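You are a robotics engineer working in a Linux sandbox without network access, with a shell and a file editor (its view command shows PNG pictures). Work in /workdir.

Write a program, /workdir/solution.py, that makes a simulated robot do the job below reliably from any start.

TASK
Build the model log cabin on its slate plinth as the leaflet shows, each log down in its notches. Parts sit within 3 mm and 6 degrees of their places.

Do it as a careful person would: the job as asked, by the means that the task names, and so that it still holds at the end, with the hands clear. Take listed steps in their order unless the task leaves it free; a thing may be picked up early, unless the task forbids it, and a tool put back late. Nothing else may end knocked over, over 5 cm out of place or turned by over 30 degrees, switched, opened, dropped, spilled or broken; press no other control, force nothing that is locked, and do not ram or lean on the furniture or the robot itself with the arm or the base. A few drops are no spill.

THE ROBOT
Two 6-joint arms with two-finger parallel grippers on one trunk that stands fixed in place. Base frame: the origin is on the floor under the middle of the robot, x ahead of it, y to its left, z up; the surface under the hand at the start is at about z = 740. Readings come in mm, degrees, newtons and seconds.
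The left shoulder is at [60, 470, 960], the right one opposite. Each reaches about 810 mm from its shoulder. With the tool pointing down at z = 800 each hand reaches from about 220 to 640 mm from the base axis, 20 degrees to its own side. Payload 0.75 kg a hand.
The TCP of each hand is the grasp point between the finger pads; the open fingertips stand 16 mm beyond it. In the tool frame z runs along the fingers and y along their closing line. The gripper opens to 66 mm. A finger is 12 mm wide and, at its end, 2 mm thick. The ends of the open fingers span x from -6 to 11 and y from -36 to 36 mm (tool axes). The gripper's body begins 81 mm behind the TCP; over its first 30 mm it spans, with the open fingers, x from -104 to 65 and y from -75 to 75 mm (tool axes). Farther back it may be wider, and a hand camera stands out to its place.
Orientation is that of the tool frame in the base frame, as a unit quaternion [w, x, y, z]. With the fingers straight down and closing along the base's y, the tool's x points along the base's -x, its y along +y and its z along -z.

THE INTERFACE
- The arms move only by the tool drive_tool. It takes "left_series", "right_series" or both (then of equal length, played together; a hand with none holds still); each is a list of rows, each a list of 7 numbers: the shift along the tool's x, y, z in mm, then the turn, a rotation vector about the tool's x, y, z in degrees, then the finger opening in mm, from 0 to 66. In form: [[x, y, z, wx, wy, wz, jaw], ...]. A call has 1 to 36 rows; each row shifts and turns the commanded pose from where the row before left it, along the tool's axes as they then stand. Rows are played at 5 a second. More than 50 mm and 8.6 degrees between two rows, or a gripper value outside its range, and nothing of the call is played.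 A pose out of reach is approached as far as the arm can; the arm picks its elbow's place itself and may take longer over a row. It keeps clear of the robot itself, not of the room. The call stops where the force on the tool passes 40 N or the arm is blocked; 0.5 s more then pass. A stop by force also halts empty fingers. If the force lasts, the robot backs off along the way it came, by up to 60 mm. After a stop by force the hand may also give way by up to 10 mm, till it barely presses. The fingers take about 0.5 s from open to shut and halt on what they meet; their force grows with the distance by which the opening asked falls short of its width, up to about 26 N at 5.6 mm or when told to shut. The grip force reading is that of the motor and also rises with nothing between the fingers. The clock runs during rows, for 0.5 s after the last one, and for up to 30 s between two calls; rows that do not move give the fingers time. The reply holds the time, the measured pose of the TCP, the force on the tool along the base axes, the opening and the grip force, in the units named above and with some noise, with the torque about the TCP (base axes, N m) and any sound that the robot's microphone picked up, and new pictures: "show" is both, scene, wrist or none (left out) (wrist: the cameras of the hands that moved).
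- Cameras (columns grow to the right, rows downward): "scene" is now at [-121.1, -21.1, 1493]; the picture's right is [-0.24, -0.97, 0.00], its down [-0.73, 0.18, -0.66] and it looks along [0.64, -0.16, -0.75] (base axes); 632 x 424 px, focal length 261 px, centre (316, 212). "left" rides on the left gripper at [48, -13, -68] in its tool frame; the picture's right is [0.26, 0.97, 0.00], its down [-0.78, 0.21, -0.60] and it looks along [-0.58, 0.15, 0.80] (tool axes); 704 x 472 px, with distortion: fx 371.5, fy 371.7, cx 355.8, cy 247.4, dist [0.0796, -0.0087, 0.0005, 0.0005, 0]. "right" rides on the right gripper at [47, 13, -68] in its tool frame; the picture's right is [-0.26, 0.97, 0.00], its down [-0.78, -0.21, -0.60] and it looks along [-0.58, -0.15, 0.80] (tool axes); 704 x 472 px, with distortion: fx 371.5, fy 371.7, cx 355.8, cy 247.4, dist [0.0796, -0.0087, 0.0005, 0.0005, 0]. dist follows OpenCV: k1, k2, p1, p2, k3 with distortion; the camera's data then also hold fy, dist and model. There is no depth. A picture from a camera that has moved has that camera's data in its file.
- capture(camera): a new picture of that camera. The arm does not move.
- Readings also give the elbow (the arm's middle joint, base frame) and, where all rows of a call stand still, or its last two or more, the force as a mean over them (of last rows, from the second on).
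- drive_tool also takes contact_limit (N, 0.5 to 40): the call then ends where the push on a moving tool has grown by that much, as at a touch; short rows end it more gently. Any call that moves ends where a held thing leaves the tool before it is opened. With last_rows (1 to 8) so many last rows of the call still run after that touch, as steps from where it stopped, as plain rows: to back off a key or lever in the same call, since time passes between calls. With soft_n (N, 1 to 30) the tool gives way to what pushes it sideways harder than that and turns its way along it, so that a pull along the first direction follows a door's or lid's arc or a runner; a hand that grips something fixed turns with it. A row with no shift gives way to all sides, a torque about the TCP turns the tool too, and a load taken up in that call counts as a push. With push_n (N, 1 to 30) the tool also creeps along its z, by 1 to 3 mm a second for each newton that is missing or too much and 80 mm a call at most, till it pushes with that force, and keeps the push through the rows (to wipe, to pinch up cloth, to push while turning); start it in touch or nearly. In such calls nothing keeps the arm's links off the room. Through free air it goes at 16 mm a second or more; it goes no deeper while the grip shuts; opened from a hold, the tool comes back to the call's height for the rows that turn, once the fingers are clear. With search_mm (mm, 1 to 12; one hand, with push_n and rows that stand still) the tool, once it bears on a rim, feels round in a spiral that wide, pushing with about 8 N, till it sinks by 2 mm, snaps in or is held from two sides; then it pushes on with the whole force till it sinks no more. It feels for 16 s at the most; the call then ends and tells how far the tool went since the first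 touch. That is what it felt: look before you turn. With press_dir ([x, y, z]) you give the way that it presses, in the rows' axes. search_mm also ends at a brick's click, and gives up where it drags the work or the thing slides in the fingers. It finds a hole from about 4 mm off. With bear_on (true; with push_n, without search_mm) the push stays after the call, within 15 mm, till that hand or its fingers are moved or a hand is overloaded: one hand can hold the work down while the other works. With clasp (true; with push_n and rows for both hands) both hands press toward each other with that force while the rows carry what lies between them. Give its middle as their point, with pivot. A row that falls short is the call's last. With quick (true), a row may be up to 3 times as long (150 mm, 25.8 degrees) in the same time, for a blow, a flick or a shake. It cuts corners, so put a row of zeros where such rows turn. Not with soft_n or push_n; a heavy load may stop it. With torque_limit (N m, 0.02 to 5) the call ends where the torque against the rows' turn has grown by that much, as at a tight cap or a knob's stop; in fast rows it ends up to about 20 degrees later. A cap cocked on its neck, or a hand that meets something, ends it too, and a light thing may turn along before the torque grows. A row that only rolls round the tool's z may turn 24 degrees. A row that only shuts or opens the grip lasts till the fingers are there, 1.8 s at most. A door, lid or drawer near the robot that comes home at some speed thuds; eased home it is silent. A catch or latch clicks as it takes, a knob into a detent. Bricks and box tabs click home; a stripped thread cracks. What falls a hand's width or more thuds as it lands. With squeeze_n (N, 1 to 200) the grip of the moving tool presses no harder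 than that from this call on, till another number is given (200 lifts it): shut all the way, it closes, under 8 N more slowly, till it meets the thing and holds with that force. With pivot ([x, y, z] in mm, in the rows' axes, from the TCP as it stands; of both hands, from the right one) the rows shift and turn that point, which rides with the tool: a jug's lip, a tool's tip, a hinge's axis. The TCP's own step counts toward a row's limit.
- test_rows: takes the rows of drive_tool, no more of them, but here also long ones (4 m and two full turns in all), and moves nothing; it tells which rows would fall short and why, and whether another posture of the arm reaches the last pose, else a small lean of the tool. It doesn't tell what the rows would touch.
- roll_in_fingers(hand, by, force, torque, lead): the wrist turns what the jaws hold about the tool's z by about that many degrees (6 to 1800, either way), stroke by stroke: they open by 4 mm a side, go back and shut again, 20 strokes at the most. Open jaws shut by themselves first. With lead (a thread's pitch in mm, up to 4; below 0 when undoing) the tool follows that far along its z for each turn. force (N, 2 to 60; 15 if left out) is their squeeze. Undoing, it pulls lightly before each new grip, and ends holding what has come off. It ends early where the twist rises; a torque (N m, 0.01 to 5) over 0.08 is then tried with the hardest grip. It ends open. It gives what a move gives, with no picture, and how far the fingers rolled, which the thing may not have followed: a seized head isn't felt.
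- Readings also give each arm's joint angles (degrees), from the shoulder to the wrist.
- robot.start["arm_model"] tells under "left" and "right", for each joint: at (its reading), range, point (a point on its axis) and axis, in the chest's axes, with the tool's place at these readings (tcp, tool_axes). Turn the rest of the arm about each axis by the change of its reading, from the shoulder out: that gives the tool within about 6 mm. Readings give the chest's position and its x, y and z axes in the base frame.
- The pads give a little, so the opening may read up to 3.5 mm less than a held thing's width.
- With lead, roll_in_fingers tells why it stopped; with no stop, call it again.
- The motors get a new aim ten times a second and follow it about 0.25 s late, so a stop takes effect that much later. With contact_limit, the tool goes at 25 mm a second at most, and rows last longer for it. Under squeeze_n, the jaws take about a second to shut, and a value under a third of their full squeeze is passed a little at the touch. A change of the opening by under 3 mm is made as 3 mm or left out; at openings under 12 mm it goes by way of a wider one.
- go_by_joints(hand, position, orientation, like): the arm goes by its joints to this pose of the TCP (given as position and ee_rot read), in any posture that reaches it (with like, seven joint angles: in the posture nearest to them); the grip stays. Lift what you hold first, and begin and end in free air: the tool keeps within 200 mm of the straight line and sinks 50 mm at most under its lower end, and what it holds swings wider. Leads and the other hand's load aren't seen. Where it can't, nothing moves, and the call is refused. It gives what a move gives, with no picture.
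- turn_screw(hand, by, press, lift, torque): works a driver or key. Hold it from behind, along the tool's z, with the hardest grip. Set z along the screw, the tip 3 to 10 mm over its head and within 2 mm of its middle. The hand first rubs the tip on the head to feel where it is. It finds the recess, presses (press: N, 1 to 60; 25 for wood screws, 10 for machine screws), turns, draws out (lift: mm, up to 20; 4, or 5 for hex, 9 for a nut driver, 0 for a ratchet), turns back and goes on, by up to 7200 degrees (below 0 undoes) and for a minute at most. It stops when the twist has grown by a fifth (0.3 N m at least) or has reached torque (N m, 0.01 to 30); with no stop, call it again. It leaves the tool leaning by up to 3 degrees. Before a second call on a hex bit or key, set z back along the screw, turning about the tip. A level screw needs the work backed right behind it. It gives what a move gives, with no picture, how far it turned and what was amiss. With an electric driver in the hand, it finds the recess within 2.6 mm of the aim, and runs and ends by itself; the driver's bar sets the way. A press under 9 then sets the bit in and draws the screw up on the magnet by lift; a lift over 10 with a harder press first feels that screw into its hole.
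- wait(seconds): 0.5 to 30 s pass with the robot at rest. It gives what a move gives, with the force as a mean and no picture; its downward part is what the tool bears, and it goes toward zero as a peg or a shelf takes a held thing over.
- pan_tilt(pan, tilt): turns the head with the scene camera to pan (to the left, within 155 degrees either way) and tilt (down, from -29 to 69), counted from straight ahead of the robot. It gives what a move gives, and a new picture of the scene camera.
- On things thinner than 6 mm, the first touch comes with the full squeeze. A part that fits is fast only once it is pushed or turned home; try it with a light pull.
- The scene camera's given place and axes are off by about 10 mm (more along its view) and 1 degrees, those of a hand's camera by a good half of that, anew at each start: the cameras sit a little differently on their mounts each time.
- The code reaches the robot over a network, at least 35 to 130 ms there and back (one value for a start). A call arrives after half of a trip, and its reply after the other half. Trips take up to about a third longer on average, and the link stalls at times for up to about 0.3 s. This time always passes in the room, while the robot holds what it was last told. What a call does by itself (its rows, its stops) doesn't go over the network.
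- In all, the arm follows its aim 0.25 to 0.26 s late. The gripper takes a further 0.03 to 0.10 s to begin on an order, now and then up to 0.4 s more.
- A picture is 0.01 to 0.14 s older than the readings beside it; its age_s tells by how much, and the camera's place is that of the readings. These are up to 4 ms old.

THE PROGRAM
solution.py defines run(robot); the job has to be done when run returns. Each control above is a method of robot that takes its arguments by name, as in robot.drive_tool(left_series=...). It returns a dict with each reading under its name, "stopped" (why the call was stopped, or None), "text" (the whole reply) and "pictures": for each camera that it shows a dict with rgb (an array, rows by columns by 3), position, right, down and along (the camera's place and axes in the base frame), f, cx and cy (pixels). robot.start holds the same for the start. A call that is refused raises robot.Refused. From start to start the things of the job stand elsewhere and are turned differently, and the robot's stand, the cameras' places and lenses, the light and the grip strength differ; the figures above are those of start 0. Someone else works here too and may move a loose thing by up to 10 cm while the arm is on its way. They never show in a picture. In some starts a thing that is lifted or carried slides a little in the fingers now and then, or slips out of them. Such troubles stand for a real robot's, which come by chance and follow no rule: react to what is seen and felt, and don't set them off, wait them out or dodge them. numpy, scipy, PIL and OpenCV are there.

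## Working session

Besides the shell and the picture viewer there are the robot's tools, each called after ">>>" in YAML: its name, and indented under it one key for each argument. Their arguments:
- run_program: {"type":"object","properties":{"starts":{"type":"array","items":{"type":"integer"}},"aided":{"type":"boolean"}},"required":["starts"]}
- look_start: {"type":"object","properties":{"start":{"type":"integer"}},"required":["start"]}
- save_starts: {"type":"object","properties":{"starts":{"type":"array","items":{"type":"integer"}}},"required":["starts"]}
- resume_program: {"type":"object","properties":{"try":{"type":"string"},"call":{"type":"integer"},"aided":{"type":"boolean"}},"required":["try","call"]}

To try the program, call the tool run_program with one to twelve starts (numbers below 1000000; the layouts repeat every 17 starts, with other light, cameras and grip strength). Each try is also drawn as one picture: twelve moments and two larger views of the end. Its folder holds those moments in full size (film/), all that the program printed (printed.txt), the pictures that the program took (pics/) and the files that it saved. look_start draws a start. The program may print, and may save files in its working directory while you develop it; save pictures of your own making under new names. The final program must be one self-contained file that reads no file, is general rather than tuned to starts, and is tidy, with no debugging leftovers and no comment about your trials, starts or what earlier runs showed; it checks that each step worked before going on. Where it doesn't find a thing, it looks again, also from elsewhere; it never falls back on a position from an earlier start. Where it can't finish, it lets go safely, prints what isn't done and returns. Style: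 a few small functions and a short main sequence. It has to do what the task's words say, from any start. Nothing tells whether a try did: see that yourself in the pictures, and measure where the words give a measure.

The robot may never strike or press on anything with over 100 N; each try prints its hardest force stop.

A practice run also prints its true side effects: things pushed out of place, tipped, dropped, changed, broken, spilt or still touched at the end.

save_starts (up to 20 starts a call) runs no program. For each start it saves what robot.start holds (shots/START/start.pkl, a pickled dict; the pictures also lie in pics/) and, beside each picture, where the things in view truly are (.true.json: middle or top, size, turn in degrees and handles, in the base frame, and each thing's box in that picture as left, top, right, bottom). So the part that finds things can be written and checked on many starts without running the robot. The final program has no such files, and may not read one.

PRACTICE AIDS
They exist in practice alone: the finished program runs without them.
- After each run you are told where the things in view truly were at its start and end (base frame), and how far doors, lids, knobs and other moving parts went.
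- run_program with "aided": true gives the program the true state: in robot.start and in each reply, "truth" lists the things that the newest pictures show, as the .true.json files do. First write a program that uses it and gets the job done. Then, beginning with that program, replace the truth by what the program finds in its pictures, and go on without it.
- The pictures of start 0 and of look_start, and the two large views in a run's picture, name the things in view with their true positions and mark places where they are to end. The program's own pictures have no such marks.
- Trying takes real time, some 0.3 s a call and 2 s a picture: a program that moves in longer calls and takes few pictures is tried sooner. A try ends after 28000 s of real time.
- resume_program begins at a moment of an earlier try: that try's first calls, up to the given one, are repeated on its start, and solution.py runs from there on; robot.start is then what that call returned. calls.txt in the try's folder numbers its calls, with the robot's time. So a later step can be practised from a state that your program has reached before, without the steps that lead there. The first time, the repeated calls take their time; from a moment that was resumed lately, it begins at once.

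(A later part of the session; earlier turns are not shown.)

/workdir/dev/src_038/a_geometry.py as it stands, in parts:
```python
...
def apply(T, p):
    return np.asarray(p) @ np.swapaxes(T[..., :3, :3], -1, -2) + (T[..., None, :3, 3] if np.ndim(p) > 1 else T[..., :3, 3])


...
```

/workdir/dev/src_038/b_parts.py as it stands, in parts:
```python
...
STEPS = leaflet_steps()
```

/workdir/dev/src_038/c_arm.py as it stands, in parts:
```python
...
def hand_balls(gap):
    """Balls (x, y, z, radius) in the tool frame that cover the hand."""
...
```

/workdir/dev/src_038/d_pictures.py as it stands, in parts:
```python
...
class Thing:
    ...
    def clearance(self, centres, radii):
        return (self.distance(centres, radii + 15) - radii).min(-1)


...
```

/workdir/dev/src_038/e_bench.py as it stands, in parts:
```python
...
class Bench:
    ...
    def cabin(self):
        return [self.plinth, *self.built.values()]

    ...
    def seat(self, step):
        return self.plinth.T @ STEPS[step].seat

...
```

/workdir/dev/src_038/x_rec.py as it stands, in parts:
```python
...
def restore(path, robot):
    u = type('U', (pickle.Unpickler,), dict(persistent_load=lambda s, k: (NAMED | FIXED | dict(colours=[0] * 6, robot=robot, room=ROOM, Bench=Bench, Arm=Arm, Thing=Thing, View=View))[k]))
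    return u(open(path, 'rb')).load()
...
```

```bash
cd /workdir; cat src/x_rec.py src/build.py src/x_fix16.py src/ed.py
```

```text
import pickle, time, os, traceback
cv2.setNumThreads(1)
np.set_printoptions(suppress=True, linewidth=200, precision=2)
_OUT = None
TROUBLES = 9
def P(*a):
    global _OUT
    _OUT = _OUT or open('out.txt', 'w')
    print(*a, file=_OUT, flush=True)
class Rec:
    n = time = 0
    def __init__(s, robot):
        s.r = robot; s.start = robot.start; s.Refused = robot.Refused; s.f = open('rec.pkl', 'wb'); s.put('start', {}, s.start)
    def put(s, name, k, r):
        r = dict(r); r['pictures'] = {c: dict(p, rgb=cv2.imencode('.png', p['rgb'])[1]) for c, p in r.get('pictures', {}).items()}
        if name == 'capture':
            os.makedirs('st', exist_ok=True); pickle.dump(r.pop('pictures')[k['camera']] | dict(name=k['camera']), open('st/%d.pic' % Rec.n, 'wb'))
        pickle.dump((name, k, r), s.f); s.f.flush()
    def __getattr__(s, name):
        def call(**k):
            r = getattr(s.r, name)(**k); Rec.n += 1; Rec.last = r; Rec.time = r.get('time', Rec.time); s.put(name, k, r); return r
        return call
NAMED = {k.name: k for k in KINDS + list(STANDS.values())}
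FIXED = dict(r0=ROOM[0], r1=ROOM[1], unseen=UNSEEN, site=SITE)
class Pk(pickle.Pickler):
    def persistent_id(s, o):
        if isinstance(o, Kind): return o.name
        if isinstance(o, Rec): return 'robot'
        if o is ROOM: return 'room'
        if isinstance(o, list) and o and getattr(o[0], 'ndim', 0) == 3: return 'colours'
        if isinstance(o, (Thing, Shape)) and o in FIXED.values(): return next(k for k in FIXED if FIXED[k] is o)
        if isinstance(o, type) and o.__name__ in ('Bench', 'Arm', 'Thing', 'View'): return o.__name__
def checkpoint(bench):
    Pk(open('bench_%d.pkl' % Rec.n, 'wb')).dump(bench)
def note(bench):
    os.makedirs('st', exist_ok=True); Pk(open('st/%d.pkl' % Rec.n, 'wb')).dump(bench)
def restore(path, robot):
    u = type('U', (pickle.Unpickler,), dict(persistent_load=lambda s, k: (NAMED | FIXED | dict(colours=[0] * 6, robot=robot, room=ROOM, Bench=Bench, Arm=Arm, Thing=Thing, View=View))[k]))
    return u(open(path, 'rb')).load()
Arm.joints = [0] * 7
def inplinth(bench, A, B):
    return offset(inv(bench.plinth.T) @ A, inv(bench.plinth.T) @ B)
_run = run
def run(robot):
    try: _run(robot)
    except Exception: P('CRASH', traceback.format_exc())
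"""build.py [final | extra files...]: concatenates the sources; lines ending in ## are dev-only."""
import sys,glob,os
os.chdir(os.path.dirname(os.path.abspath(__file__)))
s=''.join(open(f).read() for f in sorted(glob.glob('[a-w]_*.py')))
if sys.argv[1:]==['final']:
    s=''.join(l for l in s.splitlines(True) if not l.rstrip().endswith('##'))
elif sys.argv[1:2]==['resume']:
    s+=open('x_rec.py').read()+'''
def run(robot):
    Rec.n = %s
    bench = restore('/workdir/runs/%s/bench_%s.pkl', Rec(robot)); bench.troubles = []; [a.read(robot.start) for a in bench.arms]
    assemble(bench)
'''%(sys.argv[3],sys.argv[2],sys.argv[3])+''.join(open(f).read() for f in sys.argv[4:])
else:
    s+=''.join(open(f).read() for f in ['x_rec.py']+sys.argv[1:])
compile(s,'solution.py','exec');open('../solution.py','w').write(s);print(s.count('\n'),'lines')

def run(robot):
    Rec.n = 866
    b = restore('/workdir/runs/016_start0/bench_866.pkl', Rec(robot))
    for s, p in b.built.items():
        Ts = p.T @ p.kind.alike; p.T = Ts[apart(p.kind, Ts, b.seat(s)).argmin()]
        P(s, offset(p.T, b.seat(s)))
        if s == 3: p.T = b.seat(s)
    assemble(b)
import os;os.chdir('/workdir/src')
def sub(f,a,b,n=1):
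    s=open(f).read();assert s.count(a)>=1,(f,a);open(f,'w').write(s.replace(a,b) if n==0 else s.replace(a,b,n))
def cut(f,a,b,new):
    s=open(f).read();i=s.index(a);j=s.index(b,i) if b else len(s);open(f,'w').write(s[:i]+new+s[j:])
```

```bash
cd /workdir; cat src/d_pictures.py
```

```text
# ---------------------------------------------------------------- pictures

TINTS = unit(np.exp(PAINT[:, [0, 0, 1]] * [1, 0, -1]))
STEADY = [.5, .5, .5, .15, .15, .15]  # how far a calibrated camera may be from where it is reckoned
ARM_DOUBT = [15, 15, 15, 1, 1, 1, .1, 3, 3, 3, 3, 3, .3, .3, .3, .4, .4, .3]
RANDOM = np.random.default_rng(0)


class Thing:
    """Something on the table, at pose T."""

    def __init__(self, kind, T):
        self.kind, self.T, self.error = kind, T, np.zeros(6)

    @property
    def middle(self):
        return apply(self.T, (self.kind.low + self.kind.high) / 2)

    def distance(self, points, far=60):
        """How far the points are from it; beyond far, only roughly."""
        p = apply(inv(self.T), points).astype(np.float32)
        d = reduce(np.maximum, np.moveaxis(np.maximum(self.kind.low - p, p - self.kind.high), -1, 0))
        d[d < far] = np.maximum(d[d < far], self.kind.distances(p[d < far]).min(1))
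        return d

    def clearance(self, centres, radii):
        return (self.distance(centres, radii + 15) - radii).min(-1)


def camera_pose(picture):
    axes = np.array([picture['right'], picture['down'], picture['along']]).T
    return pose(picture['position'], Rotation.from_matrix(axes).as_matrix())


def hues(rgb, ceiling, paints):
    """How far the hues of these colours are from those of the paints. A channel that is washed out, above the
    ceiling, may truly be brighter."""
    level = np.log(np.maximum(rgb, 0) + 4) - np.log(TINTS[paints])
    level += (rgb > ceiling) * np.minimum(level.max(-1, keepdims=True) - level, np.maximum(np.log(np.max(ceiling) / ceiling), .2))
    return level[..., :2] - level[..., 1:]


def white_balance(rgb):
    """Gains for red, green and blue that give the table, the trays, the logs and the slate their usual colours."""
    rgb, casts = rgb[rgb[..., 0] > 70], np.arange(-.3, .3, .005)
    hue = hues(rgb[rgb.max(1) < 245], 245, WOOD)
    counts = [np.histogram2d(*(hue - usual).T, casts)[0] for usual in ((0, 0), (-.065, -.072), (.23, -.005), (-.28, -.275))]
    score = sum(weight * np.log(cv2.GaussianBlur(n, (0, 0), 2) + len(hue) / 1e5) for weight, n in zip((2, 1, 1, 1), counts))
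    tint = casts[np.array(np.unravel_index(score.argmax(), score.shape))] + .0025
    gains = np.exp([-tint[0], 0, tint[1]])
    wood = norm(hues(rgb * gains, 245 * gains, WOOD), axis=1) < .12
    return (gains * 122 / np.median(rgb[wood, 1])).astype(np.float32)


def cast(scene, rays):
    """Depth, paint and normal of what the rays meet first among (shape, pose in the camera's frame) pairs."""
    depth, paint, normal = np.full(len(rays), 1e4), np.full(len(rays), WOOD), np.zeros((len(rays), 3))
    for shape, T in scene:
        corners = apply(T, shape.corners)
        flat = corners[:, :2] / np.maximum(corners[:, 2:], .1)
        k = np.flatnonzero(((rays[:, :2] > flat.min(0)) & (rays[:, :2] < flat.max(0))).all(1))
        if len(k) and corners[:, 2].max() > 5:
            d, m, n = shape.cast(T, rays[k])
            nearer = d < depth[k]
            depth[k[nearer]], paint[k[nearer]], normal[k[nearer]] = d[nearer], m[nearer], n[nearer]
    return depth, paint, normal


class View:
    """A hand camera's picture without its distortion and colour cast. error is how far the camera was from where it
    is reckoned, and by how many pixels outlines look swollen."""

    def __init__(self, picture, arm, other):
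        self.arm, self.q, self.tool, self.load, self.error = arm, arm.q, arm.pose, arm.load, np.zeros(7)
        self.f, self.centre = np.array([picture['f'], picture['fy']]), np.array([picture['cx'], picture['cy']]) - .5
        self.size = picture['rgb'].shape[1::-1]
        K = np.c_[np.diag([*self.f, 0])[:, :2], [*self.centre, 1]]
        maps = cv2.initUndistortRectifyMap(K, np.array(picture['dist']), None, K, self.size, cv2.CV_32F)
        self.rgb = cv2.remap(picture['rgb'] * arm.balance, *maps, cv2.INTER_CUBIC, borderMode=cv2.BORDER_REPLICATE)
        self.ceiling = (np.maximum(cv2.blur(picture['rgb'], (5, 5)).max((0, 1)), 225) - 12) * arm.balance
        inside = cv2.remap(np.ones(self.size[::-1], np.uint8), *maps, cv2.INTER_NEAREST)
        self.valid = cv2.erode(inside, np.ones((9, 9)), borderValue=0) > 0
        self.fingers, self.neighbour = ([Thing(FINGERS[s], a.pose @ pose(s * a.gap / 2 * Y)) for s in FINGERS]
                                        for a in (arm, other))
        self.neighbour.append(Thing(PALM, other.pose))

    @property
    def T(self):
        return nudge(self.arm.camera(self.q, self.arm.error), self.error)

    def rides(self, thing):
        return thing is self.load or thing in self.fingers

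    def scene(self, things):
        """Shape and pose in the camera's frame for these things and for the hands."""
        into = inv(self.T), inv(self.tool @ self.arm.eye)
        return {t: (t.kind, into[self.rides(t)] @ t.T) for t in [*things, *self.fingers, *self.neighbour]}

    def pixels(self, p):
        return p[..., :2] / np.maximum(p[..., 2:], 1e-3) * self.f + self.centre

    def rays(self, uv):
        return np.c_[(uv - self.centre) / self.f, np.ones(len(uv))]

    def at(self, image, uv):
        """Looks pixels up in an image that covers the picture at any scale."""
        k = np.clip((uv + .5) * (image.shape[1] / self.size[0]), 0, [image.shape[1] - 1, image.shape[0] - 1]).astype(int)
        return image[k[..., 1], k[..., 0]]

    @cached_property
    def likeness(self):
        """For each pixel, at half scale, the paints that it could show, as bits."""
        rgb = cv2.resize(cv2.GaussianBlur(self.rgb, (0, 0), .8), None, fx=.5, fy=.5, interpolation=cv2.INTER_AREA)
        off = norm(hues(rgb[..., None, :], self.ceiling, range(len(PAINT))), axis=-1) / PAINT[:, 2]
        cost = off ** 2 / 2 + 2 * np.log(PAINT[:, 2])
        light = rgb.max(2, keepdims=True) / PAINT[:, 3]
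        like = (cost < cost[..., :BLACK].min(2, keepdims=True) + 1.5) & (off < 4) & (light > .25)
        like[..., [WHITE, PAPER]] &= light[..., [WHITE, PAPER]] > .6
        like[..., [SLATE, GREY]] &= light[..., [SLATE, GREY]] < 1.5
        like[..., PAPER] = cv2.morphologyEx(like[..., PAPER].astype(np.uint8), cv2.MORPH_CLOSE, np.ones((25, 25)))
        like[..., BLACK] = light[..., BLACK] < 2
        return like @ (1 << np.arange(len(PAINT)))

    def outline(self, thing, scene):
        """Where the thing's edges should show: points in the camera's frame, outward normals in the picture, and the
        paints inside and outside."""
        shape, T = scene[thing]
        points, ways = apply(T, shape.edges[0]), shape.edges[1] @ T[:3, :3].T
        k = np.flatnonzero((points[:, 2] > 20) & (points[:, 2] < 520) & self.at(self.valid, self.pixels(points)))
        k = k[cast(scene.values() if len(k) else [], points[k] / points[k, 2:])[0] > points[k, 2] - .5]
        points, uv = points[k], self.pixels(points[k])
        along = self.pixels(points + ways[k]) - uv
        out = unit(along[:, ::-1] * [1, -1])
        probes = cast(scene.values() if len(k) else [], self.rays(np.vstack([uv + s * out for s in (-.3, .3, -2.5, 2.5)])))
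        depth, paint, normal = (np.array(np.split(a, 4)) for a in probes)
        same = paint[0] == paint[1]
        level = (normal[[0, 0, 1]] * normal[[1, 2, 3]]).sum(2) > .8
        faint = same & (level[0] & (np.abs(depth[0] - depth[1]) < 4) | ~level[1] | ~level[2])
        good = (~faint & (paint[:2] == paint[2:]).all(0) & (paint != MASK).all(0)
                & (norm(along, axis=1) * points[:, 2] > .3 * self.f[0]))
        flip = depth[1] < depth[0]
        out[flip] *= -1
        return points[good], out[good], *np.where(flip, paint[1::-1], paint[:2])[:, good]

    def edges(self, uv, out, inner, outer, reach):
        """The best edges between these paints along each normal: offsets in pixels and merits from 0 to 1."""
        steps = np.arange(-reach - 4, reach + 5.)
        line, across = uv[:, None] + steps[:, None] * out[:, None], out[:, None, ::-1] * [1, -1]
        rgb = sum(cv2.remap(self.rgb, (line + s * across).astype(np.float32), None, cv2.INTER_LINEAR,
                            borderMode=cv2.BORDER_REPLICATE) for s in (-1.3, 0, 1.3)) / 3
        tint = TINTS[inner] - TINTS[outer] * (TINTS[inner] * TINTS[outer]).sum(1, keepdims=True)
        by_hue = ((norm(tint, axis=1) > .08) & (inner != BLACK) & (outer != BLACK))[:, None]
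        axis = np.where(by_hue, tint / np.maximum((tint ** 2).sum(1, keepdims=True), 1e-6), 3 ** -.5)
        signal = np.einsum('nsc,nc->ns', rgb, axis)
        inside, outside = (rgb[:, :-6] + rgb[:, 1:-5]) / 2, (rgb[:, 5:-1] + rgb[:, 6:]) / 2
        light = np.maximum(norm(inside, axis=2), norm(outside, axis=2) * ~by_hue)
        drop, contrast = signal[:, 2:-4] - signal[:, 4:-2], np.log(PAINT[inner, 3:] / PAINT[outer, 3:])
        drop = np.where(by_hue, drop, np.where(np.abs(contrast) > .8, drop * np.sign(contrast), np.abs(drop)))
        strength = (np.maximum(drop, 0) / (light + 30) / np.where(by_hue, .25, .08)) ** 2
        like = [np.exp(-(hues(side, self.ceiling, m[:, None]) ** 2).sum(2) / (8 * PAINT[m, 2:3] ** 2))
                for side, m in ((inside, inner), (outside, outer))]
        left, middle, right = drop[:, :-2], drop[:, 1:-1], drop[:, 2:]
        peak = (middle > left) & (middle >= right)
        merit = (strength / (1 + strength) * like[0] * (.2 + .8 * like[1]))[:, 1:-1] * peak
        offsets = steps[4:-4] + peak * .5 * (left - right) / np.minimum(left - 2 * middle + right, -1e-6)
        best = np.argsort(-merit, axis=1)[:, :4]
        return np.take_along_axis(offsets, best, 1), np.take_along_axis(merit, best, 1)


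class Sighting:
    """The edges found near a thing's outline in one view, and how the outline moves with each unknown."""

    def __init__(self, view, thing, scene, reach):
        points, out, inner, outer = view.outline(thing, scene)
        self.view, self.thing, self.clear = view, thing, inner != outer
        if self.clear.sum() < 4:
            return
        self.offsets, self.merits = view.edges(view.pixels(points), out, inner, outer, reach)
        self.offsets -= view.error[6] * self.clear[:, None]
        camera = thing.T @ inv(scene[thing][1])
        slope = out * view.f / points[:, 2:]
        slope = np.c_[slope, -(slope * points[:, :2]).sum(1) / points[:, 2]] @ camera[:3, :3].T
        own, seen = (np.c_[slope, np.radians(np.cross(apply(camera, points) - T[:3, 3], slope))] for T in (thing.T, camera))
        self.slopes = {thing: own, view: np.c_[-seen * (not view.rides(thing)), self.clear]}

    def match(self, expected, width):
        """Blends the edges near the expected offsets; returns the offsets found and how sure each is."""
        weights = self.merits * np.exp(-(self.offsets - expected[:, None]) ** 2 / (2 * width ** 2))
        total = weights.sum(1)
        return (weights * self.offsets).sum(1) / (total + 1e-9), total / (total + .15)


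def doubt(spread, axes=np.eye(3)):
    """The weight matrix for errors of this spread; the first six are shifts along and turns about these axes."""
    into = np.eye(len(spread))
    into[:6, :6] = np.kron(np.eye(2), axes)
    return into @ np.diag(np.power(spread, -2.)) @ into.T


def fit(views, things, unknowns, passes, only=None):
    """Corrects the unknowns (things, views or arms, each with its doubt) so that the things' outlines fall on edges in
    the views. Each pass is a series of ever narrower search widths. Returns the share of each outline found."""
    ends = np.cumsum([len(u.error) for u in unknowns])
    columns = {u: np.arange(end - len(u.error), end) for u, end in zip(unknowns, ends)}
    for thing in things:
        thing.error = np.zeros(6)
    for widths in passes:
        sightings = sight(views, things, only or things, int(2.5 * widths[0] + 2))
        for s in sightings:
            used = [u for u in s.slopes if u in unknowns]
            s.columns = np.concatenate([np.zeros(0, int), *(columns[u] for u in used)])
            s.J = np.hstack([np.zeros((len(s.clear), 0)), *(s.slopes[u] for u in used)])
        step = solve_edges(sightings, block_diag(*unknowns.values()), np.concatenate([u.error for u in unknowns]), widths)
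        for u in unknowns:
            u.error = u.error + step[columns[u]]
            if isinstance(u, Thing):
                u.T = nudge(u.T, step[columns[u]])
    found = {thing: [] for thing in things}
    for s in sightings:
        found[s.thing] += list(s.match(s.J @ step[s.columns], 1.5)[1][s.clear])
    return {thing: sum(sure) / max(len(sure), 20) for thing, sure in found.items()}


def sight(views, things, wanted, reach):
    sightings = []
    for view in views:
        scene, arm = view.scene(things), view.arm
        sway = 100 * offset(arm.camera(view.q, arm.error + .01 * np.eye(18)), arm.camera(view.q, arm.error))
        for s in (Sighting(view, thing, scene, reach) for thing in wanted):
            if s.clear.sum() >= 4:
                s.slopes[arm] = s.slopes[view][:, :6] @ sway.T
                sightings.append(s)
    return sightings


def solve_edges(sightings, prior, errors, widths):
    step = np.zeros(len(errors))
    for width in np.repeat(widths, 4):
        H, pull = prior.copy(), -prior @ errors
        for s in sightings:
            found, sure = s.match(s.J @ step[s.columns], width)
            weighted = s.J.T * sure * np.where(s.clear, 1, .3 * (width < 3)) / (2 * width) ** 2
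            H[np.ix_(s.columns, s.columns)] += weighted @ s.J
            pull[s.columns] += weighted @ found
        step = np.linalg.solve(H, pull)
    return step


def climb(score, poses, spreads):
    """Random search for the best-scoring pose: ever fewer of these poses are improved by ever smaller steps."""
    for k, spread in enumerate(spreads):
        best = poses[np.argsort(-score(poses))[:max(40 >> k, 3)]]
        tries = np.tile(best, (10 + 90 // len(best), 1, 1))
        steps = RANDOM.normal(0, .85, (len(tries), 6)) ** 3 * spread
        steps[:, :3] = steps[:, :1] * tries[:, :3, 0] + steps[:, 1:2] * np.cross(Z, tries[:, :3, 0]) + steps[:, 2:3] * Z
        tries[len(best):] = nudge(tries, steps)[len(best):]
        poses = tries[score(tries).reshape(-1, len(best)).argmax(0) * len(best) + np.arange(len(best))]
    return poses[score(poses).argmax()]


def evidence(likeness, new, known):
    """1 where only the new paint suits a pixel, 0 where the known one does too, and -1 where the new one doesn't."""
    return np.where(likeness >> new & 1, ~likeness >> known & 1, -1)


class Canvas:
    """A view's colours, set against what the known things would show there."""

    def __init__(self, view, things):
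        self.view, self.T, self.eye = view, view.T, view.T[:3, 3]
        grid = np.dstack(np.meshgrid(*(np.arange(.5, n, 4) for n in view.size)))
        self.rays, self.likeness = view.rays(grid.reshape(-1, 2)), view.at(view.likeness, grid)
        depth, paint, _ = cast(view.scene(things).values(), self.rays)
        self.depth, self.paint = depth.reshape(grid.shape[:2]) * view.at(view.valid, grid), paint.reshape(grid.shape[:2])

    def cover(self, thing):
        """The cells in which a new thing would show, with its depth and paint there."""
        depth, paint, _ = cast([(thing.kind, inv(self.T) @ thing.T)], self.rays)
        nearer = depth < self.depth.ravel()
        return nearer.reshape(self.depth.shape), depth[nearer], paint[nearer]

    def add(self, thing):
        cells, depth, paint = self.cover(thing)
        self.depth[cells], self.paint[cells] = depth, paint

    def gain(self, thing):
        """For each paint, the number of cells that a new thing would account for, less those that speak against it."""
        cells, _, paint = self.cover(thing)
        return np.bincount(paint, evidence(self.likeness[cells], paint, self.paint[cells]), len(PAINT))

    def blobs(self, paint):
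        """Patches of this paint over the work area that nothing known accounts for, each as rays in the base frame."""
        rays = self.rays @ self.T[:3, :3].T
        spots = meet(self.eye, rays, TABLE + 30)
        ahead = (rays[:, 2] < -.2) & (spots[:, 0] > 170) & (spots[:, 0] < 800) & (np.abs(spots[:, 1]) < 850)
        known = (self.paint == paint) | (self.paint == PAPER) | (self.depth < 110)
        free = (cv2.dilate(known.astype(np.uint8), np.ones((3, 3))) == 0) & ahead.reshape(known.shape)
        free &= evidence(self.likeness, paint, self.paint) > 0
        count, labels = cv2.connectedComponents(free.astype(np.uint8), connectivity=4)
        return [rays[labels.ravel() == k] for k in 1 + np.argsort(-np.bincount(labels.ravel(), minlength=count)[1:])[:8]]

    def prospect(self, place):
        """How well the surroundings of a place show."""
        p = apply(inv(self.T), place + np.vstack([lathe(20, [0]), lathe(60, [0])]))
        return np.mean((self.view.at(self.depth, self.view.pixels(p)) > np.abs(p[:, 2] - 30)) * 100 / norm(p, axis=1))

    def votes(self, kind, poses):
        """A quick stand-in for gain, for many poses of a kind at once."""
        points, normals, paints = (a[:120] for a in kind.skin)
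        T = (inv(self.T) @ poses).astype(np.float32)
        p = apply(T, points)
        uv = self.view.pixels(p)
        facing = np.maximum(-(unit(p) * (normals @ np.swapaxes(T[:, :3, :3], 1, 2))).sum(2), 0)
        facing *= ((p[..., 2] > 10) & (p[..., 2] < self.view.at(self.depth, uv) + 6)) / np.maximum(p[..., 2] / 300, 1) ** 2
        return (facing * evidence(self.view.at(self.view.likeness, uv), paints, self.view.at(self.paint, uv))).sum(1)
```

```bash
cd /workdir
cat > dev/t90.py <<'E'
import sys;sys.path.insert(0,'/workdir/dev')
from off import *
import re,collections
run='038_start160'
cps=sorted(int(f.split('_')[-1][:-4]) for f in glob.glob(f'/workdir/runs/{run}/bench_*.pkl'))
for c in cps:
    b=restore(f'/workdir/runs/{run}/bench_{c}.pkl',None);s=len(b.built)
    if s not in (0,1,2,11,12,13,14,15,16,17,18): continue
    k=STEPS[s].kind;arm=b.arms[0];out=[]
    for g in range(0,len(k.widths),2):
        best=-99
        for tw in range(min(4,len(k.alike))):
            T=b.seat(s)@k.tools[tw,g]
            if T[2,2]>.3: continue
            gs=[]
            for more in (0,16):
                h=hand_balls(k.widths[g]+more);gs.append(min(t.clearance(apply(T,h[:,:3]),h[:,3]) for t in b.cabin))
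            best=max(best,min(gs))
        out.append('%d:%.0f'%(g,best) if best>-99 else '')
    print(s,k.name,' '.join(o for o in out if o))
E
export OMP_NUM_THREADS=1 OPENBLAS_NUM_THREADS=1; python dev/t90.py; grep -n "def hand_balls" -A16 src/c_arm.py; cat runs/03[4678]_*/out.txt | grep -B1 "watch" | grep -c seating; cat runs/03[4678]_*/out.txt | grep -v "resync\|route" | grep -B1 "watch" | grep seating | awk '{print int($2/3)*3}' | sort -n | uniq -c
```

```text
0 short log 0:4 2:3 4:3 6:3 8:3 10:-7 12:-8 14:-8 16:-8 18:-8 20:-22 22:-14 24:-13 26:-13 28:-13 30:-7 32:-8 34:-8 36:-8 38:-8 40:4 42:3 44:1 46:2 48:3 50:-7 52:-8 54:-8 56:-8 58:-8 60:-22 62:-14 64:-13 66:-13 68:-13 70:-7 72:-8 74:-8 76:-8 78:-8 80:4 82:3 84:2 86:3 88:3 90:-7 92:-8 94:-8 96:-8 98:-8 100:-13 102:-14 104:-13 106:-13 108:-16 110:-7 112:-8 114:-8 116:-8 118:-8
1 short log 0:4 2:3 4:3 6:3 8:3 10:-7 12:-8 14:-8 16:-8 18:-8 20:-22 22:-14 24:-13 26:-13 28:-13 30:-7 32:-8 34:-8 36:-8 38:-8 40:4 42:3 44:1 46:2 48:3 50:-7 52:-8 54:-8 56:-8 58:-8 60:-22 62:-14 64:-13 66:-13 68:-13 70:-7 72:-8 74:-8 76:-8 78:-8 80:4 82:3 84:2 86:3 88:3 90:-7 92:-8 94:-8 96:-8 98:-8 100:-13 102:-14 104:-13 106:-13 108:-16 110:-7 112:-8 114:-8 116:-8 118:-8
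2 long log 0:7 2:7 4:7 6:6 8:7 10:-2 12:-3 14:-3 16:-3 18:-3 20:-15 22:-15 24:-15 26:-15 28:-15 30:-2 32:-3 34:-3 36:-3 38:-3 40:5 42:3 44:2 46:3 48:4 50:-2 52:-3 54:-3 56:-3 58:-6 60:-15 62:-15 64:-15 66:-15 68:-15 70:-2 72:-3 74:-3 76:-4 78:-6 80:6 82:4 84:3 86:3 88:6 90:-4 92:-3 94:-3 96:-3 98:-3 100:-15 102:-15 104:-15 106:-15 108:-15 110:-4 112:-3 114:-3 116:-3 118:-3
11 long log 0:7 2:6 4:6 6:6 8:6 10:-2 12:-3 14:-3 16:-3 18:-3 20:-7 22:-7 24:-7 26:-7 28:-7 30:-2 32:-3 34:-3 36:-3 38:-3 40:5 42:2 44:2 46:3 48:4 50:-2 52:-3 54:-3 56:-4 58:-6 60:-7 62:-7 64:-7 66:-8 68:-9 70:-2 72:-3 74:-3 76:-4 78:-6 80:6 82:4 84:3 86:3 88:5 90:-4 92:-3 94:-3 96:-3 98:-3 100:-8 102:-7 104:-7 106:-7 108:-7 110:-4 112:-3 114:-3 116:-3 118:-3
12 door 0:5 2:4 4:5 6:5 8:6 10:5 12:4 14:5 16:6 18:-14 20:-8 22:-9 24:-6 26:-10 28:-10 30:-15 32:-24 44:-28 46:4 48:5 50:4 52:-7
13 gable 0:11 2:12 4:13 6:12 8:11 10:-8 12:1 14:-2 16:-0 18:-5 30:-26 32:-4 34:2 36:1 38:2 40:-1 42:-33 54:-2 56:1 58:-1
14 gable 0:11 2:12 4:13 6:12 8:11 10:-8 12:1 14:-2 16:-0 18:-5 30:-26 32:-3 34:2 36:1 38:2 40:-1 42:-33 54:-2 56:1 58:-1
15 long log 0:16 2:17 4:17 6:17 8:13 10:7 12:14 14:14 16:12 18:2 20:-14 22:-13 24:-13 26:-14 28:-16 30:7 32:14 34:14 36:12 38:2 40:1 42:2 44:-1 46:-3 48:-4 50:1 52:1 54:-5 56:-9 58:-12 60:-18 62:-13 64:-14 66:-18 68:-18 70:1 72:1 74:-5 76:-9 78:-12 80:-3 82:-1 84:2 86:3 88:2 90:-10 92:-6 94:-1 96:3 98:2 100:-19 102:-19 104:-13 106:-14 108:-14 110:-10 112:-6 114:-1 116:3 118:2
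16 roof 0:12 2:13 4:15 6:13 8:11
17 chimney 0:17 2:22 4:21 6:21 8:21 10:22 12:24 14:22 16:21 18:20 20:20 22:16 24:12 26:-5 28:-5 40:-6 42:-5
18 flagpole 0:16 2:16 4:16 6:13 8:-8 10:-20 12:-21 14:-35 18:-5 20:-9 22:-20 24:-21 26:-38 28:-36 32:-25 34:-36 36:-27 38:-51
18 flagpole 0:15 2:16 4:16 6:13 8:-8 10:-20 12:-21 14:-35 18:-5 20:-9 22:-20 24:-21 26:-38 28:-36 32:-25 34:-36 36:-27 38:-51
13:def hand_balls(gap):
14-    """Balls (x, y, z, radius) in the tool frame that cover the hand."""
15-    balls = []
16-    for back in (1.2, 4, 8, 13, 20, 29, 40, 54, 70, 86):
17-        radius, half = min(1.05 + .215 * back, 14), max(8.5, 5.5 + .282 * back)
18-        balls += [(2.6 - .04 * back + x * (half - .8 * radius), y * (gap / 2 + radius), 16 - back, radius)
19-                  for x in (-1, 0, 1) for y in (-1, 1)]
20-    return np.vstack([balls, BODY])
21-
22-
23-def strain(q):
24-    """What a posture costs: more near full stretch or a straight wrist, infinite beyond the joints' ranges."""
25-    cost = (np.maximum(55 - q[..., 2], 0) / 15) ** 2 + (np.maximum(30 - q[..., 4], 0) / 15) ** 2 + (q[..., 5] / 160) ** 6
26-    return np.where(((q > LOWEST) & (q < HIGHEST)).all(-1), cost, np.inf)
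27-
28-
29-class Arm:
0
    669 0
     11 3
      1 6
      2 9
      1 18
      1 42
```

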